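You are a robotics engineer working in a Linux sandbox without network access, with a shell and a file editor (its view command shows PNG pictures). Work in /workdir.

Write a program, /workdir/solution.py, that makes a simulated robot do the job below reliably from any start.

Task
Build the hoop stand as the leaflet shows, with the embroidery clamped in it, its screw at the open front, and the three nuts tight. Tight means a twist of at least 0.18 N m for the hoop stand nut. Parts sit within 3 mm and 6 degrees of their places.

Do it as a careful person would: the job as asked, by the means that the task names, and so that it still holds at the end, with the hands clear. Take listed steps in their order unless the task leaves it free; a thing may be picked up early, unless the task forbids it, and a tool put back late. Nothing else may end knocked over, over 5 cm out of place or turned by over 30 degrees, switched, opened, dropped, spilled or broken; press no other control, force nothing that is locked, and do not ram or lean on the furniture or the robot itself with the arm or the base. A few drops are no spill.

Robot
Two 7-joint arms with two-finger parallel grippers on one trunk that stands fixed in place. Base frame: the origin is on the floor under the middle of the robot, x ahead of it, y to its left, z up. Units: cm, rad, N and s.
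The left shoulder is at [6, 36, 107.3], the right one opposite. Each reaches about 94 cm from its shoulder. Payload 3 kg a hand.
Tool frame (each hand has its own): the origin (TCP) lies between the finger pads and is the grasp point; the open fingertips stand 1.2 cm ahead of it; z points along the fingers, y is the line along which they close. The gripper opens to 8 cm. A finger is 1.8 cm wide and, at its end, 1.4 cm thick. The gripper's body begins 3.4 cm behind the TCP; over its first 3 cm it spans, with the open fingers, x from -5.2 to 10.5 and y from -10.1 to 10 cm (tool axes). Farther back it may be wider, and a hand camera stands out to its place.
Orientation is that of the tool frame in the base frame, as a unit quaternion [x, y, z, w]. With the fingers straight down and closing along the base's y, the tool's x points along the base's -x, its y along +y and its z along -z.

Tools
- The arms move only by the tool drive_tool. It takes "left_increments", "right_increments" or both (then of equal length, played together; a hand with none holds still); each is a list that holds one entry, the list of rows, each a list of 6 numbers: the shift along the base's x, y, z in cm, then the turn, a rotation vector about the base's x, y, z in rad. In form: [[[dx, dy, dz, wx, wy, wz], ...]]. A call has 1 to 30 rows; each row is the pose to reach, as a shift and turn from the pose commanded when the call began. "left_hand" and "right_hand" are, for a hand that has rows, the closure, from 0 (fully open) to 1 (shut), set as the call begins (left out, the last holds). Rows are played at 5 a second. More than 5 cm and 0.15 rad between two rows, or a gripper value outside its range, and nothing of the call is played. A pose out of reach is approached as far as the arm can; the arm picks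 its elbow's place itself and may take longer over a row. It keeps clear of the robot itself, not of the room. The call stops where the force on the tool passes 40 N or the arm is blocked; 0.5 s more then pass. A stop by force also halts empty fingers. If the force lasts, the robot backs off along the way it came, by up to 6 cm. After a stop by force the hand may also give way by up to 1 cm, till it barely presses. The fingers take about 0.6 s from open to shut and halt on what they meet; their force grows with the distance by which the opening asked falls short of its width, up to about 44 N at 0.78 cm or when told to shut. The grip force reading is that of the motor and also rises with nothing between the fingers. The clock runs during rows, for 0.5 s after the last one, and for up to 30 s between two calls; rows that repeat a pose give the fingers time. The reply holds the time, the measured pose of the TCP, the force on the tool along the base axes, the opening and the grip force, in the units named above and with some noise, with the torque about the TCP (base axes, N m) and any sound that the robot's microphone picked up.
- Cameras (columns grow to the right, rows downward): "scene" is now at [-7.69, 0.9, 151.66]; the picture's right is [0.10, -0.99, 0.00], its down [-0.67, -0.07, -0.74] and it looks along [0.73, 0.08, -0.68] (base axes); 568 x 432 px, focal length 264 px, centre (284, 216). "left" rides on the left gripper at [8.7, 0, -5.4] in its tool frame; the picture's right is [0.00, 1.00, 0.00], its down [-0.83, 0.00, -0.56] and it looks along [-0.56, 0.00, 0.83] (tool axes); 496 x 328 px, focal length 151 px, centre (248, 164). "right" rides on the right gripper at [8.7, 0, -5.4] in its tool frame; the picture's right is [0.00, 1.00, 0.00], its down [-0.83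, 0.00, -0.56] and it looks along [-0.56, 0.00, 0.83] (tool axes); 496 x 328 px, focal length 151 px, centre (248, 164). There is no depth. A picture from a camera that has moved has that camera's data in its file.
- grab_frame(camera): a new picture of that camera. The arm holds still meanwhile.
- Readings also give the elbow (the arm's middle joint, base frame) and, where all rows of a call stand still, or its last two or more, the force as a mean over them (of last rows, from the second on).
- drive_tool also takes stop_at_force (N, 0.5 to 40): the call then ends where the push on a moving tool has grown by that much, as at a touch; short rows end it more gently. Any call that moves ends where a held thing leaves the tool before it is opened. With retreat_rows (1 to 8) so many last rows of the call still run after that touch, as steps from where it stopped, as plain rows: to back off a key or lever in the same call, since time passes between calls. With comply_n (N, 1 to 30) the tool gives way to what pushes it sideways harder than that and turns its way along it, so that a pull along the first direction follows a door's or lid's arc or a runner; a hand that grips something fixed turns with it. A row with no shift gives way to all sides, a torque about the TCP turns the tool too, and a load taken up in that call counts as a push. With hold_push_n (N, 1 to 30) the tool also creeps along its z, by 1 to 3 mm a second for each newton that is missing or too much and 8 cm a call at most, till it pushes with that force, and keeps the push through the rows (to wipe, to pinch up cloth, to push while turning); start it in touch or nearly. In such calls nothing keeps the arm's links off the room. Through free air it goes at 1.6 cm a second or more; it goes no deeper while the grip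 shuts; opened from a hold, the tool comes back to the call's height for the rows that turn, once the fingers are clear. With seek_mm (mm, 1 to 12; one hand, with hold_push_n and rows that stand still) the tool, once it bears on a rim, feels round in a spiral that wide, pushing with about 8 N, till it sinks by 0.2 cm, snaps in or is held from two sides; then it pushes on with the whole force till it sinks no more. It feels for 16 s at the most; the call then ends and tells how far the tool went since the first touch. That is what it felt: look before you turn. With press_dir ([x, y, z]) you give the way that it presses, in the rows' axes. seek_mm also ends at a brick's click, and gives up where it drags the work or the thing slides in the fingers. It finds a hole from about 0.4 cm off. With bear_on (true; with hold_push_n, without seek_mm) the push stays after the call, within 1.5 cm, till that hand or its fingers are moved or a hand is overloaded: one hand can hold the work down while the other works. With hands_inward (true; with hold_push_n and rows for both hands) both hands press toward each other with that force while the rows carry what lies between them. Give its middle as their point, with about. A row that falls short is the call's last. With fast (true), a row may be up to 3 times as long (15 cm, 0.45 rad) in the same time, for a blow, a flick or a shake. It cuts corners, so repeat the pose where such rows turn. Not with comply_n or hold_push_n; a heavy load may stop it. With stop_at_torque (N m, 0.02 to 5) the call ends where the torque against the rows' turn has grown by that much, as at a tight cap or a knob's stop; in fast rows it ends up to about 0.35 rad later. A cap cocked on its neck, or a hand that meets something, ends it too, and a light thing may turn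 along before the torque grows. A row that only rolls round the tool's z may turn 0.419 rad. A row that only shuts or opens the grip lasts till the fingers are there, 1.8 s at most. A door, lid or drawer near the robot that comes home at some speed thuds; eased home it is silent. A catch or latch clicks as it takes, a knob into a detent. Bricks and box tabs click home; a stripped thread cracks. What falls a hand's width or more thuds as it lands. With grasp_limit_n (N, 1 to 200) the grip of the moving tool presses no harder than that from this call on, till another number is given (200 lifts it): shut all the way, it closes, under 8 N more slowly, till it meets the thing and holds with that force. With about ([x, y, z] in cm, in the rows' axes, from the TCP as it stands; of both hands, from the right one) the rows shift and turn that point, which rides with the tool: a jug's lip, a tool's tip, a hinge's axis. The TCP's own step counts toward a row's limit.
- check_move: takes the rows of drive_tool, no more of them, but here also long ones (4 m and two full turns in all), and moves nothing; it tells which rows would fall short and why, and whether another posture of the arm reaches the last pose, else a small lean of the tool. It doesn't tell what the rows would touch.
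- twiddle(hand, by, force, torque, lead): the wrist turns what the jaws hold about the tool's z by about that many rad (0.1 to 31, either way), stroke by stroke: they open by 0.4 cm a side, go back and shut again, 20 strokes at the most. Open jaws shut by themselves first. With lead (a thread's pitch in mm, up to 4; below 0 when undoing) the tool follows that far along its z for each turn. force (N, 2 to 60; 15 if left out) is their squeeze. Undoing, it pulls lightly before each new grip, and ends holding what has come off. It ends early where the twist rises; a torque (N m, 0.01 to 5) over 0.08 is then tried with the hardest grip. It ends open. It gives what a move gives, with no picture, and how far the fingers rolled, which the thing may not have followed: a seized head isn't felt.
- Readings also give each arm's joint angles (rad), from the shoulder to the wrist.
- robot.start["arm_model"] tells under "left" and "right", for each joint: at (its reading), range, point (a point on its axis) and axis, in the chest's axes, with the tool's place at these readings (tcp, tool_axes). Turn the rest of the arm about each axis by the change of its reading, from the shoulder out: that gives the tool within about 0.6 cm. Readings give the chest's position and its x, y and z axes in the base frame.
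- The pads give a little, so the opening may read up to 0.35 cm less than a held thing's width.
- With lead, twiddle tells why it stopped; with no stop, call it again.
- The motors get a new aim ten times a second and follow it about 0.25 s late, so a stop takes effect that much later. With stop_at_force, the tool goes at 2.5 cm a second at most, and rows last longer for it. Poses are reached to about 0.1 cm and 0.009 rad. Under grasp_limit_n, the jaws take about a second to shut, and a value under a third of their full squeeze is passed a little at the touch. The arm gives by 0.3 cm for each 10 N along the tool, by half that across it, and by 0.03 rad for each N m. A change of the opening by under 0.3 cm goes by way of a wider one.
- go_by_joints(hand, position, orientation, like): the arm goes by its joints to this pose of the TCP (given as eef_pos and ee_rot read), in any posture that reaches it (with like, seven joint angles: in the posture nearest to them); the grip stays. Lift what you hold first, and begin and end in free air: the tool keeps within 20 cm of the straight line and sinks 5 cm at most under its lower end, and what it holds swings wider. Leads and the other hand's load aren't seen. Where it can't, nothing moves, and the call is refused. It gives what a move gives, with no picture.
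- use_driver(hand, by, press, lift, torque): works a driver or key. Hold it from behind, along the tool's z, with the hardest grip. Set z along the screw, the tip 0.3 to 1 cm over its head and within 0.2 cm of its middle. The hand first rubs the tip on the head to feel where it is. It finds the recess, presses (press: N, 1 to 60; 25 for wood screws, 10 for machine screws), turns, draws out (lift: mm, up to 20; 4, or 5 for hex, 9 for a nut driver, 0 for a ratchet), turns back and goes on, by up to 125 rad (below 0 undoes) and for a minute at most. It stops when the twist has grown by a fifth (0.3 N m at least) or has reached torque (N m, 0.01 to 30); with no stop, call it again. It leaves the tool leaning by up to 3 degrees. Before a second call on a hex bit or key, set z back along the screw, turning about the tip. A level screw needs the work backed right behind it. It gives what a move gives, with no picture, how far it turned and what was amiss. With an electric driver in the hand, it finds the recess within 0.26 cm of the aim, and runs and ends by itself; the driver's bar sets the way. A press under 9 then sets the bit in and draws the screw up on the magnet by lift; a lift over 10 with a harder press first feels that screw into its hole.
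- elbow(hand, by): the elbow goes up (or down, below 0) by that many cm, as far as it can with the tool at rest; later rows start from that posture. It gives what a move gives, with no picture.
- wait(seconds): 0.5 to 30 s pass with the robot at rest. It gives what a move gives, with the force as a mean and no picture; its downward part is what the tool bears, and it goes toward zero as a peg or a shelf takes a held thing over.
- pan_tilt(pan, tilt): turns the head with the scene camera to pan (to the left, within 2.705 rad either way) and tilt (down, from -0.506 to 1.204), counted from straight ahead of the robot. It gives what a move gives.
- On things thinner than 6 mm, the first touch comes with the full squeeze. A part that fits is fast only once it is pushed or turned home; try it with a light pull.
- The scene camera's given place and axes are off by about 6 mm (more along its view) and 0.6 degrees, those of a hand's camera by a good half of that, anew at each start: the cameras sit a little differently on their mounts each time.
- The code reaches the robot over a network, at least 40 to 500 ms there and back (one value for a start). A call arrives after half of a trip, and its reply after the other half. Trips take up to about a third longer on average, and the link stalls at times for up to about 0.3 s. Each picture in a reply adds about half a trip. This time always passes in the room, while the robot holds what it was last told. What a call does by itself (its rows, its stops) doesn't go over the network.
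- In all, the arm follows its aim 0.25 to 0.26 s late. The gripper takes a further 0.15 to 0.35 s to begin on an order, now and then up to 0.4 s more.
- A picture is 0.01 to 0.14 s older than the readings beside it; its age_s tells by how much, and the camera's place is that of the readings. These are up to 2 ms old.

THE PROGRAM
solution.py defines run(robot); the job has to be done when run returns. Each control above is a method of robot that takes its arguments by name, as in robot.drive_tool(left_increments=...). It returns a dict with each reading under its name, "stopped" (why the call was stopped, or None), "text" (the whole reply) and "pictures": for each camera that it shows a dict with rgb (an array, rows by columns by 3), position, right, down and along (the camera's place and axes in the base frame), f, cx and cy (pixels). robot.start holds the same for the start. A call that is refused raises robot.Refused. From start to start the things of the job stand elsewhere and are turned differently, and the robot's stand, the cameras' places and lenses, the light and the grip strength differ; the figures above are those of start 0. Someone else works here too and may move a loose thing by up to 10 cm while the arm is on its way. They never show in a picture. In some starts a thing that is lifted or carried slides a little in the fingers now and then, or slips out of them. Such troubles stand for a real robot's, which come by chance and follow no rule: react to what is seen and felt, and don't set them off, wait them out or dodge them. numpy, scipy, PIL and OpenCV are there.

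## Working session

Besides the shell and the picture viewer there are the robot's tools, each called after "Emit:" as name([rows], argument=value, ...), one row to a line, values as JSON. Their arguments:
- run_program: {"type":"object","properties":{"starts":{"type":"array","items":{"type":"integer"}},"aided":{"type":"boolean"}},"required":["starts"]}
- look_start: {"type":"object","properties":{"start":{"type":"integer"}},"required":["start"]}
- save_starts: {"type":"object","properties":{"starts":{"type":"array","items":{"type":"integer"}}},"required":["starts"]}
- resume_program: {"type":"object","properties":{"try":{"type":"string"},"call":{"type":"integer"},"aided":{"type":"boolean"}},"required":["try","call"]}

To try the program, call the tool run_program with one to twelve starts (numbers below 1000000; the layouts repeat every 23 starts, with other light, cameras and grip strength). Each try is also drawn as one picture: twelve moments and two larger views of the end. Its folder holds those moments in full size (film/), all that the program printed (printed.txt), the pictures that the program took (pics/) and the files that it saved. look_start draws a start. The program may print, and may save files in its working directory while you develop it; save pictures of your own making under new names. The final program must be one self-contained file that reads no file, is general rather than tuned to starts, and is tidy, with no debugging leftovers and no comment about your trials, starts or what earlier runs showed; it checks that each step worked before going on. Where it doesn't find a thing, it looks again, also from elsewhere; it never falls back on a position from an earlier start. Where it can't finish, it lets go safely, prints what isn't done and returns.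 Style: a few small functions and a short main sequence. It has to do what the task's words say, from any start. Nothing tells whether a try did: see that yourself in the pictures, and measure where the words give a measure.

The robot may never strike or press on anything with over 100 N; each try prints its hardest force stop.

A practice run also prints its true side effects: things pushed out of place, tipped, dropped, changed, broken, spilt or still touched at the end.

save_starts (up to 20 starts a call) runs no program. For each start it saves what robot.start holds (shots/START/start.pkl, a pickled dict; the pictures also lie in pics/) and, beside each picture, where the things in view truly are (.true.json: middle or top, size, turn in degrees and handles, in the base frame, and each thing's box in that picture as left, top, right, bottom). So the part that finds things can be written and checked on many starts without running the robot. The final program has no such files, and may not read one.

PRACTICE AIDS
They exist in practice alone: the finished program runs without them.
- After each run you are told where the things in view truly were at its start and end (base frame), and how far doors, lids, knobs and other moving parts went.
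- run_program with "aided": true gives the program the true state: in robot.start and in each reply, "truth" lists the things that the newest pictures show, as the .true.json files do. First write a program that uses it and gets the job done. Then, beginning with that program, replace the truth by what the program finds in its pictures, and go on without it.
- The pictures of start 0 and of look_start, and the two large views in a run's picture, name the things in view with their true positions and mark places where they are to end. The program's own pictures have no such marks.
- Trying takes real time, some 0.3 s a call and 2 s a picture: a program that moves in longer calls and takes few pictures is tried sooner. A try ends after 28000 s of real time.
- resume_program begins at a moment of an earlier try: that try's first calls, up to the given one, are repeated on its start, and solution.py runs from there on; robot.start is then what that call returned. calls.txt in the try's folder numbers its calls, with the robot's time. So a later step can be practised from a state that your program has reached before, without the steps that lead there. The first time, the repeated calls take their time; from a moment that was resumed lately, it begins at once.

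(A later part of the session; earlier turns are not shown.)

Emit:
run_program(starts=[23,24,25,30,31,35,37,44], aided=true)

```text
start 23: the program ran to its end; ended at 6716 s after 4161 calls; force stops 0; side effects: none; picture: runs/029_start23/film.png
truly, at the start (base frame, cm): hoop stand base middle [83.2, 2.7, 76.0], turned -90.0 degrees; walnut leg middle [64.8, 36.1, 81.6], turned -90.0 degrees; walnut leg middle [64.8, 31.1, 81.6], turned -90.0 degrees; walnut leg middle [64.9, 26.1, 81.6], turned -90.0 degrees; hoop seat ring middle [80.3, 36.1, 76.2], turned 80.0 degrees; beaded embroidery hoop middle [81.8, -22.3, 75.7], turned -90.0 degrees; walnut clamp disc middle [64.9, 19.4, 76.0], turned -90.0 degrees; walnut clamp disc middle [64.9, 12.8, 76.0], turned -90.0 degrees; walnut clamp disc middle [65.0, 6.2, 76.0], turned -90.0 degrees; brass spool pin middle [65.1, -16.6, 78.1], turned -90.0 degrees; purple nylon reel middle [62.9, -25.9, 76.9], turned 176.0 degrees; brass spool pin middle [65.1, -20.6, 78.1], turned -90.0 degrees; blue nylon reel middle [69.0, -19.5, 76.9], turned 101.0 degrees; hoop stand nut middle [65.0, -0.2, 75.7], turned -90.0 degrees; hoop stand nut middle [65.0, -5.8, 75.7], turned -90.0 degrees; hoop stand nut middle [63.2, -13.3, 75.7], turned -124.0 degrees
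truly, at the end (base frame, cm): hoop stand base middle [81.0, 2.5, 76.0], turned -101.0 degrees; walnut leg middle [76.0, 11.1, 82.3], turned -101.0 degrees; walnut leg middle [73.2, -3.8, 82.3], turned -101.0 degrees; walnut leg middle [87.6, 1.2, 82.3], turned 169.0 degrees; hoop seat ring middle [78.6, 3.8, 86.2], turned 20.0 degrees; beaded embroidery hoop middle [78.0, 3.1, 86.6], turned -106.0 degrees; walnut clamp disc middle [73.2, -3.8, 87.8], turned -101.0 degrees; walnut clamp disc middle [87.5, 1.3, 87.8], turned -70.0 degrees; walnut clamp disc middle [76.0, 11.1, 87.8], turned -69.0 degrees; brass spool pin middle [89.3, 10.1, 78.6], turned -61.0 degrees; purple nylon reel middle [89.2, 10.1, 78.9], turned -147.0 degrees; blue nylon reel middle [85.9, -7.6, 78.9], turned 90.0 degrees; hoop stand nut middle [76.0, 11.1, 88.9], turned -122.0 degrees; hoop stand nut middle [87.6, 1.2, 89.5], turned -133.0 degrees; hoop stand nut middle [73.2, -3.8, 89.5], turned -91.0 degrees
ght hand did not get through
Looking again: a nut does not get tight
Looking again: a nut does not get tight
Looking again: the fingers missed the nut
Looking again: the base is not in sight
Looking again: the base is not in sight
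Not done: a nut is not tight; a nut is not tight; a nut is not tight

start 24: the program ran to its end; ended at 9744 s after 7534 calls; force stops 0; side effects: none; picture: runs/029_start24/film.png
truly, at the start (base frame, cm): hoop stand base middle [83.7, -7.5, 76.0], turned -90.0 degrees; walnut leg middle [65.5, 26.0, 81.6], turned -90.0 degrees; walnut leg middle [65.5, 21.0, 81.6], turned -90.0 degrees; walnut leg middle [65.5, 16.0, 81.6], turned -90.0 degrees; hoop seat ring middle [81.5, 18.0, 77.0], turned -90.0 degrees; beaded embroidery hoop middle [82.2, -32.5, 75.7], turned -90.0 degrees; walnut clamp disc middle [65.5, 9.3, 76.0], turned -90.0 degrees; walnut clamp disc middle [65.5, 2.7, 76.0], turned -90.0 degrees; walnut clamp disc middle [65.5, -3.9, 76.0], turned -90.0 degrees; brass spool pin middle [65.5, -26.7, 78.1], turned -90.0 degrees; purple nylon reel middle [69.5, -35.9, 76.9], turned -114.0 degrees; brass spool pin middle [65.5, -30.7, 78.1], turned -90.0 degrees; blue nylon reel middle [70.9, -18.2, 76.9], turned 29.0 degrees; hoop stand nut middle [65.5, -10.3, 75.7], turned -90.0 degrees; hoop stand nut middle [65.5, -15.9, 75.7], turned -90.0 degrees; hoop stand nut middle [65.5, -21.5, 75.7], turned -90.0 degrees
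truly, at the end (base frame, cm): hoop stand base middle [77.3, -4.2, 76.0], turned -89.0 degrees; walnut leg middle [71.0, -11.9, 82.3], turned -88.0 degrees; walnut leg middle [70.7, 3.3, 82.3], turned -89.0 degrees; walnut leg middle [84.0, -4.1, 82.3], turned -89.0 degrees; hoop seat ring middle [76.2, -4.2, 86.2], turned -89.0 degrees; beaded embroidery hoop middle [74.9, -4.3, 86.6], turned -101.0 degrees; walnut clamp disc middle [70.7, 3.4, 87.8], turned -13.0 degrees; walnut clamp disc middle [84.1, -4.0, 87.8], turned 126.0 degrees; walnut clamp disc middle [71.0, -12.0, 87.8], turned -101.0 degrees; brass spool pin middle [84.0, 4.9, 78.6], turned -44.0 degrees; purple nylon reel middle [84.0, 4.8, 78.9], turned 97.0 degrees; blue nylon reel middle [84.2, -13.2, 78.9], turned 30.0 degrees; hoop stand nut middle [84.0, -4.1, 89.5], turned -57.0 degrees; hoop stand nut middle [70.7, 3.3, 89.5], turned -90.0 degrees; hoop stand nut middle [71.0, -11.9, 88.9], turned -144.0 degrees
has slipped out of the fingers
Looking again: a nut does not get tight
Looking again: a nut does not get tight
Looking again: a nut does not get tight
Looking again: a nut does not get tight
Looking again: a nut does not get tight
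Not done: a nut is not tight; a nut is not tight; a nut is not tight

start 25: the program ran to its end; ended at 1300 s after 531 calls; force stops 0; side effects: none; picture: runs/029_start25/film.png
truly, at the start (base frame, cm): hoop stand base middle [83.7, 2.5, 76.0], turned -90.0 degrees; walnut leg middle [65.5, 36.0, 81.6], turned -90.0 degrees; walnut leg middle [65.5, 31.0, 81.6], turned -90.0 degrees; walnut leg middle [65.5, 26.0, 81.6], turned -90.0 degrees; hoop seat ring middle [81.5, 28.0, 77.0], turned -90.0 degrees; beaded embroidery hoop middle [82.2, -22.5, 75.7], turned -90.0 degrees; walnut clamp disc middle [65.5, 19.3, 76.0], turned -90.0 degrees; walnut clamp disc middle [65.5, 12.7, 76.0], turned -90.0 degrees; walnut clamp disc middle [65.5, 6.1, 76.0], turned -90.0 degrees; brass spool pin middle [65.5, -16.7, 78.1], turned -90.0 degrees; purple nylon reel middle [68.9, -21.1, 76.9], turned -13.0 degrees; brass spool pin middle [65.5, -20.7, 78.1], turned -90.0 degrees; blue nylon reel middle [57.1, -27.1, 75.9], turned -25.0 degrees; hoop stand nut middle [65.5, -0.3, 75.7], turned -90.0 degrees; hoop stand nut middle [65.5, -5.9, 75.7], turned -90.0 degrees; hoop stand nut middle [64.2, -12.5, 75.7], turned 14.0 degrees
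truly, at the end (base frame, cm): hoop stand base middle [78.1, -1.5, 76.0], turned -92.0 degrees; walnut leg middle [72.4, 6.4, 82.4], turned -92.0 degrees; walnut leg middle [71.8, -8.9, 82.4], turned 178.0 degrees; walnut leg middle [89.7, 6.4, 77.2], turned -67.0 degrees; hoop seat ring middle [77.7, -1.5, 85.3], turned -92.0 degrees; beaded embroidery hoop middle [82.2, -22.5, 75.7], turned -90.0 degrees; walnut clamp disc middle [65.5, 19.3, 76.0], turned -90.0 degrees; walnut clamp disc middle [65.5, 12.7, 76.0], turned -90.0 degrees; walnut clamp disc middle [65.5, 6.1, 76.0], turned -90.0 degrees; brass spool pin middle [85.1, 7.4, 78.7], turned -64.0 degrees; purple nylon reel middle [85.1, 7.4, 78.9], turned 55.0 degrees; blue nylon reel middle [84.4, -10.8, 78.9], turned -26.0 degrees; hoop stand nut middle [62.0, -26.0, 75.7], turned -102.0 degrees; hoop stand nut middle [65.5, -5.9, 75.7], turned -90.0 degrees; hoop stand nut middle [64.2, -12.5, 75.7], turned 14.0 degrees
 seat ring is in sight and within reach
Looking again: no seat ring is in sight and within reach
Not done: a seat ring is not built in; a hoop is not built in; a disc is not built in; a disc is not built in; a disc is not built in; a nut is not built in; a nut is not built in; a nut is not built in

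start 30: the program ran to its end; ended at 10652 s after 7516 calls; force stops 0; side effects: none; picture: runs/029_start30/film.png
truly, at the start (base frame, cm): hoop stand base middle [79.8, -9.6, 76.0], turned -98.0 degrees; walnut leg middle [65.5, 26.0, 81.6], turned -90.0 degrees; walnut leg middle [65.5, 21.0, 81.6], turned -90.0 degrees; walnut leg middle [65.5, 16.0, 81.6], turned -90.0 degrees; hoop seat ring middle [78.7, 14.2, 77.0], turned 0.0 degrees; beaded embroidery hoop middle [82.2, -32.5, 75.7], turned -90.0 degrees; walnut clamp disc middle [65.5, 9.3, 76.0], turned -90.0 degrees; walnut clamp disc middle [65.5, 2.7, 76.0], turned -90.0 degrees; walnut clamp disc middle [65.5, -3.9, 76.0], turned -90.0 degrees; brass spool pin middle [65.5, -26.7, 78.1], turned -90.0 degrees; purple nylon reel middle [61.4, -44.7, 76.9], turned -58.0 degrees; brass spool pin middle [65.5, -30.7, 78.1], turned -90.0 degrees; blue nylon reel middle [66.4, -48.6, 75.9], turned 135.0 degrees; hoop stand nut middle [64.0, -8.8, 75.7], turned -26.0 degrees; hoop stand nut middle [65.5, -15.9, 75.7], turned -90.0 degrees; hoop stand nut middle [65.5, -21.5, 75.7], turned -90.0 degrees
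truly, at the end (base frame, cm): hoop stand base middle [76.1, -9.6, 76.0], turned -97.0 degrees; walnut leg middle [68.7, -16.3, 82.3], turned -96.0 degrees; walnut leg middle [70.6, -1.2, 82.3], turned -97.0 degrees; walnut leg middle [82.7, -10.4, 82.3], turned -97.0 degrees; hoop seat ring middle [73.6, -8.4, 86.2], turned 23.0 degrees; beaded embroidery hoop middle [73.6, -9.5, 86.6], turned -91.0 degrees; walnut clamp disc middle [70.6, -1.2, 87.8], turned -97.0 degrees; walnut clamp disc middle [82.8, -10.3, 87.8], turned 55.0 degrees; walnut clamp disc middle [68.7, -16.4, 87.8], turned -168.0 degrees; brass spool pin middle [83.9, -1.5, 78.6], turned -22.0 degrees; purple nylon reel middle [83.9, -1.6, 78.9], turned 146.0 degrees; blue nylon reel middle [81.5, -19.4, 78.9], turned 81.0 degrees; hoop stand nut middle [68.7, -16.3, 88.9], turned -45.0 degrees; hoop stand nut middle [82.7, -10.4, 89.5], turned -97.0 degrees; hoop stand nut middle [70.6, -1.2, 89.5], turned -157.0 degrees
Looking again: a nut does not get tight
Looking again: a nut does not get tight
Looking again: a nut does not get tight
Looking again: a nut does not get tight
Looking again: a nut does not get tight
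Not done: a nut is not tight; a nut is not tight; a nut is not tight

start 31: the program ran to its end; ended at 1771 s after 652 calls; force stops 0; side effects: none; picture: runs/029_start31/film.png
truly, at the start (base frame, cm): hoop stand base middle [83.9, -2.6, 76.0], turned -93.0 degrees; walnut leg middle [70.5, 31.0, 81.6], turned -90.0 degrees; walnut leg middle [70.5, 26.0, 81.6], turned -90.0 degrees; walnut leg middle [70.5, 21.0, 81.6], turned -90.0 degrees; hoop seat ring middle [86.9, 26.8, 76.5], turned -84.0 degrees; beaded embroidery hoop middle [87.2, -27.5, 75.7], turned -90.0 degrees; walnut clamp disc middle [70.5, 14.3, 76.0], turned -90.0 degrees; walnut clamp disc middle [70.5, 7.7, 76.0], turned -90.0 degrees; walnut clamp disc middle [70.5, 1.1, 76.0], turned -90.0 degrees; brass spool pin middle [70.5, -21.7, 78.1], turned -90.0 degrees; purple nylon reel middle [81.1, -39.9, 76.9], turned 83.0 degrees; brass spool pin middle [70.5, -25.7, 78.1], turned -90.0 degrees; blue nylon reel middle [75.3, -43.6, 75.3], turned 170.0 degrees; hoop stand nut middle [70.5, -5.3, 75.7], turned -90.0 degrees; hoop stand nut middle [70.5, -10.9, 75.7], turned -90.0 degrees; hoop stand nut middle [70.5, -16.5, 75.7], turned -90.0 degrees
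truly, at the end (base frame, cm): hoop stand base middle [81.6, -2.9, 76.0], turned -95.0 degrees; walnut leg middle [74.5, -10.0, 82.3], turned -95.0 degrees; walnut leg middle [75.8, 5.5, 83.6], turned -99.0 degrees; walnut leg middle [88.3, -3.5, 82.3], turned -96.0 degrees; hoop seat ring middle [80.5, -2.9, 86.6], turned -95.0 degrees; beaded embroidery hoop middle [79.0, -2.6, 87.1], turned -93.0 degrees; walnut clamp disc middle [75.9, 4.9, 89.1], turned -19.0 degrees; walnut clamp disc middle [74.6, -9.9, 87.9], turned -95.0 degrees; brass spool pin middle [89.0, 5.5, 78.6], turned -81.0 degrees; purple nylon reel middle [88.9, 5.5, 78.9], turned 79.0 degrees; hoop stand nut middle [74.5, -10.0, 89.5], turned -93.0 degrees; hoop stand nut middle [75.9, 4.7, 90.8], turned -158.0 degrees
base
Looking again: the hand met something beside the base
Looking again: the hoop is not in its place
Looking again: no hoop is in sight and within reach
Looking again: no hoop is in sight and within reach
Not done: a hoop is not built in; a nut is not tight; a nut is not tight; a nut is not tight

start 35: the program ran to its end; ended at 6661 s after 5240 calls; force stops 0; side effects: none; picture: runs/029_start35/film.png
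truly, at the start (base frame, cm): hoop stand base middle [79.4, 15.4, 76.0], turned 80.0 degrees; walnut leg middle [65.5, 46.0, 81.6], turned -90.0 degrees; walnut leg middle [65.5, 41.0, 81.6], turned -90.0 degrees; walnut leg middle [65.5, 36.0, 81.6], turned -90.0 degrees; hoop seat ring middle [79.9, 46.0, 76.5], turned 25.0 degrees; beaded embroidery hoop middle [81.6, -10.8, 75.7], turned -98.0 degrees; walnut clamp disc middle [65.5, 29.3, 76.0], turned -90.0 degrees; walnut clamp disc middle [65.5, 22.7, 76.0], turned -90.0 degrees; walnut clamp disc middle [65.5, 16.1, 76.0], turned -90.0 degrees; brass spool pin middle [65.5, -6.7, 78.1], turned -90.0 degrees; purple nylon reel middle [64.6, -18.5, 76.9], turned 129.0 degrees; brass spool pin middle [65.5, -10.7, 78.1], turned -90.0 degrees; blue nylon reel middle [76.9, -29.9, 75.3], turned 9.0 degrees; hoop stand nut middle [65.5, 9.7, 75.7], turned -90.0 degrees; hoop stand nut middle [65.5, 4.1, 75.7], turned -90.0 degrees; hoop stand nut middle [65.5, -1.5, 75.7], turned -90.0 degrees
truly, at the end (base frame, cm): hoop stand base middle [85.6, 16.4, 76.0], turned 79.0 degrees; walnut leg middle [79.1, 17.7, 82.3], turned -102.0 degrees; walnut leg middle [93.4, 22.7, 82.3], turned -101.0 degrees; walnut leg middle [90.6, 7.7, 82.3], turned 169.0 degrees; hoop seat ring middle [88.3, 16.7, 86.2], turned -41.0 degrees; beaded embroidery hoop middle [88.0, 15.4, 86.6], turned 59.0 degrees; walnut clamp disc middle [79.0, 17.7, 87.8], turned -54.0 degrees; walnut clamp disc middle [93.4, 22.6, 87.8], turned -15.0 degrees; walnut clamp disc middle [90.5, 7.7, 87.8], turned -42.0 degrees; brass spool pin middle [80.7, 26.5, 78.6], turned -54.0 degrees; purple nylon reel middle [77.4, 8.9, 78.9], turned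 147.0 degrees; brass spool pin middle [77.3, 8.9, 78.7], turned -82.0 degrees; blue nylon reel middle [80.8, 26.5, 78.9], turned -101.0 degrees; hoop stand nut middle [90.6, 7.7, 89.5], turned -146.0 degrees; hoop stand nut middle [93.4, 22.7, 89.5], turned -103.0 degrees; hoop stand nut middle [79.1, 17.7, 88.9], turned -62.0 degrees
 the fingers missed the hoop
Looking again: a nut does not get tight
Looking again: a nut does not get tight
Looking again: a nut does not get tight
Looking again: the fingers missed the nut
Looking again: the base is not in sight
Not done: a nut is not tight; a nut is not tight; a nut is not tight

start 37: the program ran to its end; ended at 1178 s after 439 calls; force stops 0; side effects: none; picture: runs/029_start37/film.png
truly, at the start (base frame, cm): hoop stand base middle [88.7, -7.5, 76.0], turned -90.0 degrees; walnut leg middle [70.5, 26.0, 81.6], turned -90.0 degrees; walnut leg middle [70.5, 21.0, 81.6], turned -90.0 degrees; walnut leg middle [70.5, 16.0, 81.6], turned -90.0 degrees; hoop seat ring middle [84.1, 22.2, 77.0], turned -94.0 degrees; beaded embroidery hoop middle [87.2, -32.5, 75.7], turned -90.0 degrees; walnut clamp disc middle [70.5, 9.3, 76.0], turned -90.0 degrees; walnut clamp disc middle [70.5, 2.7, 76.0], turned -90.0 degrees; walnut clamp disc middle [70.5, -3.9, 76.0], turned -90.0 degrees; brass spool pin middle [70.5, -26.7, 78.1], turned -90.0 degrees; purple nylon reel middle [77.1, -11.2, 76.9], turned 82.0 degrees; brass spool pin middle [70.5, -30.7, 78.1], turned -90.0 degrees; blue nylon reel middle [65.8, -36.6, 76.9], turned 52.0 degrees; hoop stand nut middle [70.5, -10.3, 75.7], turned -90.0 degrees; hoop stand nut middle [70.5, -15.9, 75.7], turned -90.0 degrees; hoop stand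 nut middle [70.5, -21.5, 75.7], turned -90.0 degrees
truly, at the end (base frame, cm): hoop stand base middle [82.4, -12.9, 76.0], turned -91.0 degrees; walnut leg middle [75.3, -20.4, 82.4], turned -91.0 degrees; walnut leg middle [75.7, -5.2, 82.4], turned -91.0 degrees; walnut leg middle [88.8, -13.0, 82.4], turned -90.0 degrees; hoop seat ring middle [79.0, -13.9, 88.5], turned 147.0 degrees; beaded embroidery hoop middle [87.2, -32.5, 75.7], turned -90.0 degrees; walnut clamp disc middle [70.5, 9.3, 76.0], turned -90.0 degrees; walnut clamp disc middle [70.5, 2.7, 76.0], turned -90.0 degrees; walnut clamp disc middle [70.5, -3.9, 76.0], turned -90.0 degrees; brass spool pin middle [89.2, -4.0, 78.6], turned 31.0 degrees; purple nylon reel middle [89.1, -4.0, 78.9], turned -176.0 degrees; blue nylon reel middle [88.9, -22.0, 78.9], turned 96.0 degrees; hoop stand nut middle [73.3, -35.8, 75.7], turned -105.0 degrees; hoop stand nut middle [67.3, -35.8, 75.7], turned -90.0 degrees; hoop stand nut middle [76.3, 7.3, 75.7], turned -60.0 degrees
 seat ring is in sight and within reach
Looking again: no seat ring is in sight and within reach
Not done: a seat ring is not built in; a hoop is not built in; a disc is not built in; a disc is not built in; a disc is not built in; a nut is not built in; a nut is not built in; a nut is not built in

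start 44: the program ran to its end; ended at 1389 s after 644 calls; force stops 0; side effects: none; picture: runs/029_start44/film.png
truly, at the start (base frame, cm): hoop stand base middle [83.7, 7.5, 76.0], turned -90.0 degrees; walnut leg middle [65.5, 41.0, 81.6], turned -90.0 degrees; walnut leg middle [65.5, 36.0, 81.6], turned -90.0 degrees; walnut leg middle [65.5, 31.0, 81.6], turned -90.0 degrees; hoop seat ring middle [78.8, 44.5, 76.4], turned -163.0 degrees; beaded embroidery hoop middle [83.2, -14.0, 75.7], turned 4.0 degrees; walnut clamp disc middle [65.5, 24.3, 76.0], turned -90.0 degrees; walnut clamp disc middle [65.5, 17.7, 76.0], turned -90.0 degrees; walnut clamp disc middle [65.5, 11.1, 76.0], turned -90.0 degrees; brass spool pin middle [65.5, -11.7, 78.1], turned -90.0 degrees; purple nylon reel middle [81.0, -26.7, 76.9], turned 101.0 degrees; brass spool pin middle [65.5, -15.7, 78.1], turned -90.0 degrees; blue nylon reel middle [57.1, -28.0, 75.9], turned -91.0 degrees; hoop stand nut middle [66.4, 6.3, 75.7], turned -89.0 degrees; hoop stand nut middle [66.5, -2.1, 75.7], turned 146.0 degrees; hoop stand nut middle [65.5, -6.5, 75.7], turned -90.0 degrees
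truly, at the end (base frame, cm): hoop stand base middle [78.2, 6.3, 76.0], turned -90.0 degrees; walnut leg middle [72.3, 13.8, 83.5], turned -88.0 degrees; walnut leg middle [71.8, -1.4, 82.3], turned -90.0 degrees; walnut leg middle [85.2, 5.9, 82.4], turned -180.0 degrees; hoop seat ring middle [76.1, 5.2, 86.6], turned 147.0 degrees; beaded embroidery hoop middle [76.1, 6.0, 87.1], turned -96.0 degrees; walnut clamp disc middle [72.9, 13.8, 89.1], turned -92.0 degrees; walnut clamp disc middle [71.8, -1.4, 87.9], turned -80.0 degrees; walnut clamp disc middle [85.4, 5.5, 87.8], turned -78.0 degrees; brass spool pin middle [84.9, 15.4, 78.6], turned -60.0 degrees; purple nylon reel middle [84.9, 15.4, 78.9], turned 147.0 degrees; blue nylon reel middle [85.1, -2.6, 78.9], turned 73.0 degrees; hoop stand nut middle [71.8, 13.8, 90.4], turned -41.0 degrees; hoop stand nut middle [85.5, 5.3, 89.6], turned 101.0 degrees; hoop stand nut middle [71.8, -1.4, 89.5], turned -105.0 degrees
ooking again: no hoop is in sight and within reach
Looking again: no hoop is in sight and within reach
Looking again: no hoop is in sight and within reach
Looking again: no hoop is in sight and within reach
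Not done: a hoop is not built in; a nut is not tight; a nut is not tight; a nut is not tight
```

```bash
cd /workdir; for s in 23 24 25 30 31 35 37 44; do echo "== $s"; grep -nE "Looking again|LOGFAIL|Traceback|NOTE" runs/029_start$s/log.txt | cut -c1-110 | head -22; done
```

```text
== 23
108:Looking again: the nut is not where it was
202:Looking again: a part has slipped out of the fingers
261:Looking again: the right hand did not get through
661:Looking again: a nut does not get tight
1560:Looking again: a nut does not get tight
2318:Looking again: the fingers missed the nut
2326:Looking again: the base is not in sight
2335:Looking again: the base is not in sight
== 24
76:Looking again: the purple reel is not where it was
222:Looking again: a part has slipped out of the fingers
637:Looking again: a nut does not get tight
1536:Looking again: a nut does not get tight
2433:Looking again: a nut does not get tight
3333:Looking again: a nut does not get tight
4230:Looking again: a nut does not get tight
== 25
40:Looking again: the hand met something beside the base
142:Looking again: a part has slipped out of the fingers
185:Looking again: a part has slipped out of the fingers
290:Looking again: no leg is in sight and within reach
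389:Looking again: the seat ring is not in its place
428:Looking again: no seat ring is in sight and within reach
467:Looking again: no seat ring is in sight and within reach
506:Looking again: no seat ring is in sight and within reach
546:Looking again: no seat ring is in sight and within reach
== 30
594:Looking again: a nut does not get tight
1493:Looking again: a nut does not get tight
2392:Looking again: a nut does not get tight
3292:Looking again: a nut does not get tight
4186:Looking again: a nut does not get tight
== 31
340:Looking again: the disc is not in its place
414:Looking again: the hand met something beside the base
425:Looking again: the hand met something beside the base
453:Looking again: the hoop is not in its place
467:Looking again: no hoop is in sight and within reach
480:Looking again: no hoop is in sight and within reach
== 35
165:Looking again: the fingers missed the hoop
595:Looking again: a nut does not get tight
1491:Looking again: a nut does not get tight
2390:Looking again: a nut does not get tight
2898:Looking again: the fingers missed the nut
2906:Looking again: the base is not in sight
== 37
64:Looking again: a part has slipped out of the fingers
269:Looking again: the seat ring is not in its place
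302:Looking again: no seat ring is in sight and within reach
334:Looking again: no seat ring is in sight and within reach
368:Looking again: no seat ring is in sight and within reach
401:Looking again: no seat ring is in sight and within reach
== 44
149:Looking again: the nut is not where it was
255:Looking again: the hand met something over the nut
319:Looking again: the hoop is not in its place
332:Looking again: no hoop is in sight and within reach
346:Looking again: no hoop is in sight and within reach
359:Looking again: no hoop is in sight and within reach
374:Looking again: no hoop is in sight and within reach
```

```bash
cd /workdir && grep -n "strokes" runs/029_start30/log.txt | head; awk 'NR>=195 && NR<=330' runs/029_start30/log.txt | grep -v " guess " | cut -c1-190
```

```text
284: 445  1050s p113 strokes right [ 69.2  -16.7   90.31   1.31   0.     0.  ] 2.617993877991494
609:1104  2074s p135 strokes right [ 69.21 -16.46  89.75   1.31   0.     0.  ] 2.617993877991494
1508:2730  4266s p157 strokes right [ 69.2  -16.24  89.75   1.31   0.     0.  ] 2.617993877991494
2408:4357  6463s p179 strokes right [ 69.06 -16.24  89.75   1.31   0.     0.  ] 2.617993877991494
3302:5954  8598s p197 strokes right [ 68.88 -16.19  89.75   1.31   0.     0.  ] 2.617993877991494
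 278   700s p72 placed seat ring seen [0.06 -0.06 -0.06] TRUE-rel(0.01 0.03 0.03 y0 t-0)
 278   700s p72 step hoop [-2.07 0.00 10.97] -----------
 278   700s p72 plan right [76.60 -28.83 76.62 1.05 0.00 0.00] [68.79 -5.47 87.58 0.91 0.00 0.00] 1.96
 281   711s p73 track hoop [82.82 -32.44 75.02] moved 0.05 sup 0.68  err(0.02 0.06 0.02 y-0 t0)
 285   719s p73 held gripped hoop w 0.63 err(0.15 0.20 0.02 y1 t0) elbow [ 36. -32. 120.] settle 
 287   723s p74 held lifted hoop w 0.63 err(0.14 0.20 0.03 y2 t0) elbow [ 34. -33. 123.] settle 
 289   728s p75 track base [76.40 -10.07 75.01] moved 0.18 sup 0.40  err(-0.30 0.13 0.01 y-1 t0)
 291   732s p76 track base [76.75 -10.11 75.01] moved 0.20 sup 0.76  err(0.05 0.09 0.01 y-0 t0)
 293   736s p77 hold hoop sup 0.14 -> 0.35 shift [0.07 0.08 0.15] rot [2.17 4.49 4.34] old err(0.11 0.10 0.64 y3 t-2) new err(-0.37 -0.39 0.79 y-2 t3)
 294   738s p77 over hoop [0.07 -0.02 4.04] f [ 1.4 -0.1  0.4] w 0.56 TRUE-rel(0.45 0.54 3.23 y1 t6) 
 296   745s p77 down hoop [0.09 0.07 1.39] f [-0.8  0.2  0. ] w 0.56 TRUE-rel(0.45 0.64 0.73 y1 t7) 
 297   745s p78 hold hoop sup 0.33 -> 0.54 shift [-0.23 0.06 0.20] rot [-1.69 -6.41 -1.54] old err(-0.31 -0.46 0.67 y-2 t-7) new err(-0.06 0.05 0.25 y-0 t-0)
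 299   748s p79 hold hoop sup 0.46 -> 0.47 shift [0.04 0.01 0.09] rot [-0.30 -0.11 -0.05] old err(-0.13 -0.02 0.26 y-0 t0) new err(-0.16 -0.03 0.13 y-0 t0)
 300   750s p79 over hoop [0.03 -0.04 3.95] f [0.8 0.5 0.2] w 0.56 TRUE-rel(0.24 0.03 3.73 y-0 t1) 
 302   756s p79 down hoop [-0.06 0.05 0.43] f [0.4 0.1 0.3] w 0.56 TRUE-rel(0.13 0.13 0.23 y-1 t2) 
 303   756s p80 hold hoop sup 0.48 -> 0.57 shift [-0.06 -0.04 -0.01] rot [-0.67 0.21 0.18] old err(-0.14 0.02 0.21 y0 t-2) new err(-0.11 0.03 0.14 y0 t-1)
 304   759s p80 down hoop [0.05 0.03 -0.00] f [-0.8 -0.5 -0.3] w 0.56 TRUE-rel(0.20 0.12 0.00 y-1 t-1) 
 307   764s p81 track hoop [74.89 -9.87 85.98] moved 0.10 sup 0.66  err(-0.01 0.03 0.08 y0 t0)
 307   764s p81 placed hoop seen [0.19 -0.06 -0.00] TRUE-rel(0.24 0.02 -0.07 y-1 t-0)
 307   764s p81 step disc [6.73 0.00 12.35] -----------
 307   764s p81 plan right [65.50 2.69 76.86 -0.52 -0.30 -0.00] [83.40 -11.09 88.62 0.90 -0.30 0.00] 1.86
 309   770s p82 track disc [65.49 2.77 75.60] moved 0.08 sup 0.91  err(-0.01 0.07 0.04 y0 t0)
 313   778s p82 held gripped disc w 3.54 err(-0.00 -0.01 -0.06 y0 t-1) elbow [ 26. -14. 120.] settle 
 315   782s p83 held lifted disc w 3.54 err(-0.06 0.00 -0.06 y0 t-1) elbow [ 24. -15. 124.] settle 
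 317   786s p84 track base [76.72 -10.14 75.01] moved 0.05 sup 0.84  err(0.02 0.06 0.01 y-0 t0)
 320   793s p85 over disc [-0.02 0.02 4.20] f [ 0.3  1.3 -0.2] w 3.54 TRUE-rel(-0.06 0.04 4.31 y-0 t1) 
 322   800s p85 down disc [-0.04 -0.08 0.44] f [-0.1 -0.1  0.8] w 3.54 TRUE-rel(-0.06 -0.06 0.51 y-0 t1) 
 325   805s p86 track disc [83.23 -11.11 87.36] moved 0.14 sup 0.74  err(-0.07 0.09 -0.00 y0 t0)
 325   805s p86 placed disc seen [-0.04 -0.08 0.00] TRUE-rel(-0.06 -0.06 0.01 y-0 t-0)
 325   805s p86 step disc [-6.47 7.62 12.35] -----------
 325   805s p86 plan left [65.48 9.29 76.77 -0.52 -0.15 0.00] [71.43 -1.65 88.53 -0.67 -0.15 0.00] 1.95
 328   816s p87 track disc [65.40 9.31 75.60] moved 0.08 sup 0.89  err(-0.10 0.01 0.04 y0 t0)
 332   824s p87 held gripped disc w 3.55 err(0.04 -0.02 -0.04 y0 t-2) elbow [ 32.  28. 125.] settle 
 334   828s p88 held lifted disc w 3.55 err(0.02 0.04 -0.05 y0 t-2) elbow [ 29.  29. 129.] settle 
 336   832s p89 track base [76.65 -10.15 75.01] moved 0.06 sup 0.81  err(-0.05 0.05 0.01 y-0 t0)
 339   838s p90 over disc [0.00 -0.10 4.28] f [-0.4  0.  -1.2] w 3.55 TRUE-rel(0.05 -0.05 4.31 y-0 t2) 
 341   845s p90 down disc [0.02 0.03 0.40] f [ 0.3 -0.3 -0.3] w 3.55 TRUE-rel(0.05 0.15 0.41 y-0 t2) 
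 344   850s p91 track disc [71.35 -1.53 87.36] moved 0.12 sup 0.85  err(-0.05 0.07 -0.00 y0 t0)
 344   850s p91 placed disc seen [0.02 0.03 0.00] TRUE-rel(0.05 0.15 0.01 y-0 t-0)
 344   850s p91 step disc [-6.47 -7.62 12.35] -----------
 344   850s p91 plan left [77.68 12.95 76.61 -0.26 -0.30 0.00] [69.14 -16.75 88.97 -0.93 -0.30 -0.00] 1.77
 346   854s p92 track disc [77.58 13.01 75.00] moved 0.12 sup 0.90  err(-0.12 0.01 0.04 y0 t0)
 350   863s p92 held gripped disc w 3.44 err(0.07 -0.03 -0.05 y0 t0) elbow [ 35.  28. 119.] settle 
 352   866s p93 held lifted disc w 3.44 err(0.06 -0.02 -0.12 y0 t0) elbow [ 33.  28. 123.] settle 
 354   871s p94 track base [76.67 -10.20 75.01] moved 0.05 sup 0.83  err(-0.03 -0.00 0.01 y-0 t0)
 357   877s p95 over disc [0.07 0.01 4.19] f [-0.9  0.6  0.5] w 3.44 TRUE-rel(-0.03 0.05 4.31 y-0 t1) 
 359   884s p95 down disc [-0.04 0.01 0.37] f [0.8 0.1 0.1] w 3.44 TRUE-rel(-0.13 0.05 0.41 y-0 t1) 
 362   889s p96 track disc [69.04 -16.67 87.36] moved 0.14 sup 0.80  err(-0.06 0.13 -0.00 y0 t0)
 362   889s p96 placed disc seen [-0.04 0.01 0.00] TRUE-rel(-0.13 0.05 0.01 y-0 t-0)
 362   889s p96 step nut [6.73 0.00 13.80] -----------
 362   889s p96 plan right [62.26 -13.69 76.71 0.39 -0.30 0.00] [83.33 -11.18 90.52 0.38 -0.30 0.00] 1.89
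 366   902s p97 track nut [62.21 -13.60 75.00] moved 0.10 sup 0.85  err(0.01 0.10 -0.02 y0 t0)
 370   910s p97 held gripped nut w 2.49 err(0.05 0.03 -0.03 y0 t0) elbow [ 29. -25. 128.] settle 
 372   914s p98 held lifted nut w 2.49 err(0.06 0.01 -0.01 y0 t0) elbow [ 26. -26. 131.] settle 
 374   917s p99 track base [76.71 -10.10 75.01] moved 0.11 sup 0.84  err(0.01 0.10 0.01 y-0 t0)
 377   924s p100 over nut [0.04 -0.01 2.65] f [-0.3  0.   0.4] w 2.49 TRUE-rel(0.04 0.04 2.72 y-0 t1) 
 380   927s p100 feel [[0.1, -0.6, 0.4], [0.02, 0.01, 0.01]]
 382   934s p100 down nut [0.02 0.05 0.01] f [-0.2  0.8  0.4] w 2.49 TRUE-rel(-0.06 0.04 0.02 y-0 t-0) 
 386   940s p100 feel [[0.6, 1.2, 1.5], [-0.03, -0.02, -0.02]]
 390   946s p101 track nut [83.33 -11.03 88.81] moved 0.09 sup 0.85  err(0.03 0.07 -0.01 y0 t0)
 390   946s p101 placed nut seen [0.05 0.10 0.00] TRUE-rel(-0.06 0.04 0.02 y-0 t-0)
 390   946s p101 step nut [-6.47 7.62 13.80] -----------
 390   946s p101 plan right [62.26 -20.69 76.62 0.39 -0.15 0.00] [71.42 -1.61 90.43 0.38 -0.15 -0.00] 1.94
 392   952s p102 track nut [62.19 -20.60 75.00] moved 0.12 sup 0.91  err(-0.01 0.10 -0.02 y0 t0)
 396   960s p102 held gripped nut w 2.54 err(0.04 0.07 -0.02 y0 t0) elbow [ 29. -26. 129.] settle 
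 398   964s p103 held lifted nut w 2.54 err(0.10 0.07 -0.03 y0 t0) elbow [ 25. -27. 132.] settle 
 400   967s p104 track base [76.75 -10.10 75.01] moved 0.04 sup 0.84  err(0.05 0.10 0.01 y-0 t0)
 403   973s p105 over nut [0.05 -0.10 2.72] f [-0.4 -0.1 -0.3] w 2.54 TRUE-rel(0.05 0.05 2.72 y-0 t-0) 
 406   977s p105 feel [[1.0, 0.4, 0.7], [0.0, -0.02, -0.02]]
 408   983s p105 down nut [0.08 0.04 0.01] f [-0.9 -0.3  0.9] w 2.54 TRUE-rel(0.15 0.15 0.02 y-0 t-0) 
 412   989s p105 feel [[1.1, 1.1, 1.3], [0.0, 0.01, 0.02]]
 416   996s p106 track nut [71.40 -1.61 88.81] moved 0.14 sup 0.89  err(0.00 0.09 -0.01 y0 t0)
 416   996s p106 placed nut seen [0.08 0.03 0.00] TRUE-rel(0.05 0.05 0.02 y-0 t-0)
 416   996s p106 step nut [-6.47 -7.62 13.80] -----------
 416   996s p106 plan right [62.39 -35.64 76.50 -0.00 0.00 0.00] [69.23 -16.70 90.31 0.38 0.00 0.00] 2.00
 418  1002s p107 track nut [62.32 -35.58 75.00] moved 0.10 sup 0.89  err(0.02 0.02 -0.02 y0 t0)
 422  1010s p107 held gripped nut w 2.52 err(0.09 -0.02 -0.03 y0 t0) elbow [ 30. -31. 129.] settle 
 424  1014s p108 held lifted nut w 2.52 err(0.09 -0.05 -0.04 y0 t0) elbow [ 27. -31. 132.] settle 
 426  1018s p109 track base [76.73 -10.10 75.01] moved 0.01 sup 0.83  err(0.03 0.10 0.01 y-0 t0)
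 429  1023s p110 over nut [0.04 0.04 2.79] f [ 0.9 -0.9  0. ] w 2.5 TRUE-rel(-0.03 0.15 2.82 y-0 t1) 
 432  1027s p110 feel [[0.8, 0.6, 0.6], [-0.02, -0.02, 0.02]]
 434  1033s p110 down nut [0.02 0.02 -0.01] f [ 0.2 -0.3  0.2] w 2.5 TRUE-rel(-0.03 0.15 0.02 y-0 t-0) 
 438  1039s p110 feel [[1.0, 1.7, 0.8], [-0.01, -0.04, 0.02]]
 442  1046s p111 track nut [69.15 -16.66 88.81] moved 0.08 sup 0.84  err(0.05 0.04 -0.01 y0 t0)
 442  1046s p111 placed nut seen [-0.01 0.08 0.00] TRUE-rel(-0.13 0.15 0.02 y-0 t-0)
 442  1046s p111 step hoop [0.00 0.00 0.00] -----------
 444  1050s p112 track base [76.71 -10.11 75.01] moved 0.02 sup 0.83  err(0.01 0.09 0.01 y-0 t0)
 445  1050s p113 track hoop [74.69 -9.80 85.98] moved 0.03 sup 0.69  err(-0.10 0.09 0.08 y0 t0)
 445  1050s p113 placed hoop seen [0.03 0.01 0.00] TRUE-rel(0.14 0.03 -0.07 y-0 t-0)
 445  1050s p113 strokes right [ 69.2  -16.7   90.31   1.31   0.     0.  ] 2.617993877991494
 446  1050s p114 track base [76.71 -10.11 75.01] moved 0.00 sup 0.83  err(0.01 0.09 0.01 y-0 t0)
 453  1069s p115 stroke 2.62 [69.21 -16.72 90.29] twist 0.02 f [-0.9  0.   1.7] w 2.45 ([69.2, -16.7, 89.5], -177.0) TRUE-rel(0.14 0.03 -0.07 y-0 t-0)  
 458  1082s p115 stroke 2.62 [69.18 -16.78 90.21] twist 0.0 f [ 0.  -0.9  0.6] w 2.45 ([69.2, -16.7, 89.4], 32.0) TRUE-rel(0.14 0.03 -0.07 y-0 t-0)  
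 463  1095s p115 stroke 2.61 [69.24 -16.69 90.15] twist 0.03 f [-0.6 -0.9  1.3] w 2.45 ([69.2, -16.6, 89.4], -117.0) TRUE-rel(0.14 0.13 -0.07 y-0 t-0)  
 468  1109s p115 stroke 2.62 [69.17 -16.78 90.17] twist 0.04 f [-0.5 -1.   2. ] w 2.47 ([69.1, -16.7, 89.3], 92.0) TRUE-rel(0.14 0.03 -0.07 y-0 t-0)  
 473  1122s p115 stroke 2.61 [69.17 -16.77 90.09] twist 0.03 f [-0.2  0.2 -0.1] w 2.47 ([69.1, -16.6, 89.3], -57.0) TRUE-rel(0.04 0.03 -0.07 y-0 t-0)  
 478  1135s p115 stroke 2.62 [69.22 -16.76 90.09] twist 0.0 f [ 0.8 -1.6 -0.7] w 2.49 ([69.2, -16.7, 89.3], 152.0) TRUE-rel(0.04 0.03 -0.07 y-0 t-0)  
 483  1149s p115 stroke 2.62 [69.08 -16.72 90.05] twist 0.02 f [-1.2 -0.6 -0.1] w 2.47 ([69.1, -16.6, 89.2], 2.0) TRUE-rel(0.04 0.03 -0.07 y-0 t-0)  
 488  1162s p115 stroke 2.62 [69.21 -16.76 89.97] twist 0.0 f [-0.4  0.1  1. ] w 2.47 ([69.2, -16.7, 89.2], -148.0) TRUE-rel(0.04 0.03 -0.07 y-0 t-0)  
 493  1176s p115 stroke 2.62 [69.17 -16.76 89.97] twist 0.01 f [-1.  -1.3  3.5] w 2.46 ([69.1, -16.7, 89.1], 62.0) TRUE-rel(0.04 0.03 -0.07 y-0 t-0)  
 498  1190s p115 stroke 2.62 [69.23 -16.69 89.97] twist 0.03 f [-1.  -0.6  4.9] w 2.47 ([69.2, -16.6, 89.1], -89.0) TRUE-rel(0.04 0.03 -0.07 y-0 t-0)  
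 503  1204s p115 stroke 2.61 [69.18 -16.74 89.82] twist 0.05 f [-0.3 -0.7  0.3] w 2.49 ([69.2, -16.7, 89.1], 122.0) TRUE-rel(0.04 0.03 -0.07 y-0 t-0)  
 508  1217s p115 stroke 2.62 [69.21 -16.70 89.80] twist -0.01 f [-0.7 -0.8  2.6] w 2.47 ([69.2, -16.6, 89.0], -29.0) TRUE-rel(0.14 0.03 -0.07 y-0 t-0)  
 513  1230s p115 stroke 2.62 [69.15 -16.75 89.76] twist 0.02 f [ 1.  -0.2  0.6] w 2.46 ([69.1, -16.7, 89.0], -179.0) TRUE-rel(0.04 0.03 -0.07 y-0 t-0)  
 518  1244s p115 stroke 2.61 [69.17 -16.70 89.77] twist -0.02 f [-0.4 -1.1  2.8] w 2.46 ([69.2, -16.6, 88.9], 32.0) TRUE-rel(0.04 0.03 -0.07 y-0 t-0)  
 523 STOP stopped in row 7 (right hand): the torque grew by the amount asked; the commanded pose is now the measured one
 527  1260s p115 feel [[-0.2, -0.9, -0.3, -0.1], [-0.04, -0.03, -0.03, 0.0]]
 527  1260s p115 stroke 0.90 [69.18 -16.74 89.75] twist 0.0 f [ 0.2 -1.5  0.1] w 2.46 ([69.2, -16.7, 88.9], -20.0) TRUE-rel(0.04 0.03 -0.07 y-0 t-0) STOP 
 528 STOP stopped in row 2 (right hand): the torque grew by the amount asked; the commanded pose is now the measured one
 532  1267s p115 feel [[0.2, -0.5, 0.1, 0.5], [-0.03, 0.0, -0.04, -0.04]]
 532  1267s p115 stroke 0.97 [69.16 -16.76 89.72] twist -0.04 f [ 0.2 -1.2 -0.5] w 2.46 ([69.2, -16.7, 88.9], -24.0) TRUE-rel(0.04 0.03 -0.07 y-0 t-0) STOP 
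 533 STOP stopped in row 2 (right hand): the torque grew by the amount asked; the commanded pose is now the measured one
 537  1273s p115 feel [[-0.1, -0.2, -1.1, -0.0], [-0.08, -0.06, -0.09, -0.05]]
 537  1273s p115 stroke 1.02 [69.15 -16.78 89.70] twist -0.05 f [-0.4 -0.3  0. ] w 2.46 ([69.2, -16.8, 88.9], -27.0) TRUE-rel(-0.05 0.04 -0.07 y1 t-0) STOP 
 538 STOP stopped in row 2 (right hand): the torque grew by the amount asked; the commanded pose is now the measured one
 542  1279s p115 feel [[-0.7, 0.2, -0.1, -0.6], [-0.06, -0.06, -0.02, -0.04]]
 542  1279s p115 stroke 1.07 [69.13 -16.79 89.70] twist -0.04 f [ 0.2 -1.8  0.6] w 2.46 ([69.1, -16.8, 88.9], -31.0) TRUE-rel(-0.15 0.14 -0.07 y1 t-0) STOP 
 543 STOP stopped in row 2 (right hand): the torque grew by the amount asked; the commanded pose is now the measured one
 547  1286s p115 feel [[-0.2, 0.2, -0.4, -0.8], [-0.08, -0.04, -0.05, -0.06]]
 547  1286s p115 stroke 1.14 [69.13 -16.77 89.71] twist -0.06 f [ 0.3 -1.7  0.8] w 2.46 ([69.1, -16.8, 88.9], -35.0) TRUE-rel(-0.15 0.14 0.03 y1 t-0) STOP 
 548 STOP stopped in row 2 (right hand): the torque grew by the amount asked; the commanded pose is now the measured one
 552  1292s p115 feel [[-0.6, -0.3, 0.1, -0.2], [-0.05, -0.04, -0.06, -0.09]]
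 552  1292s p115 stroke 1.23 [69.12 -16.77 89.71] twist -0.09 f [-0.4 -0.5  0.2] w 2.46 ([69.1, -16.8, 88.9], -40.0) TRUE-rel(-0.26 0.11 0.03 y3 t-0) STOP 
 553 STOP stopped in row 3 (right hand): the torque grew by the amount asked; the commanded pose is now the measured one
 557  1298s p115 feel [[-0.3, -0.1, -0.5, 0.6], [-0.11, -0.03, -0.02, -0.08]]
 557  1298s p115 stroke 1.32 [69.12 -16.76 89.70] twist -0.08 f [ 0.5 -0.3 -0.6] w 2.46 ([69.1, -16.8, 88.9], -45.0) TRUE-rel(-0.26 0.01 0.03 y3 t-0) STOP 
 558 STOP stopped in row 2 (right hand): the torque grew by the amount asked; the commanded pose is now the measured one
 562  1305s p115 feel [[0.1, -0.2, -0.1, -0.1], [-0.07, -0.06, -0.03, -0.05]]
 562  1305s p115 stroke 1.40 [69.11 -16.73 89.70] twist -0.05 f [ 0.5 -0.6  0.1] w 2.49 ([69.1, -16.7, 88.9], -49.0) TRUE-rel(-0.06 0.00 -0.07 y2 t-0) STOP 
 563 STOP stopped in row 2 (right hand): the torque grew by the amount asked; the commanded pose is now the measured one
 567  1311s p115 feel [[-0.5, 0.3, 0.9, -0.6], [0.01, 0.02, 0.03, 0.01]]
 567  1311s p115 stroke 1.46 [69.10 -16.71 89.70] twist 0.01 f [-0.5  0.5  0.6] w 2.47 ([69.1, -16.7, 88.9], -51.0) TRUE-rel(0.04 -0.11 -0.07 y1 t-0) STOP 
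 568 STOP stopped in row 2 (right hand): the torque grew by the amount asked; the commanded pose is now the measured one
 572  1317s p115 feel [[-1.1, 0.2, -0.1, -0.5], [-0.07, -0.07, -0.05, -0.08]]
 572  1317s p115 stroke 1.49 [69.10 -16.74 89.69] twist -0.08 f [ 0.8 -0.9  0.5] w 2.48 ([69.1, -16.7, 88.9], -49.0) TRUE-rel(-0.16 0.00 0.03 y2 t-0) STOP 
 573 STOP stopped in row 2 (right hand): the torque grew by the amount asked; the commanded pose is now the measured one
```

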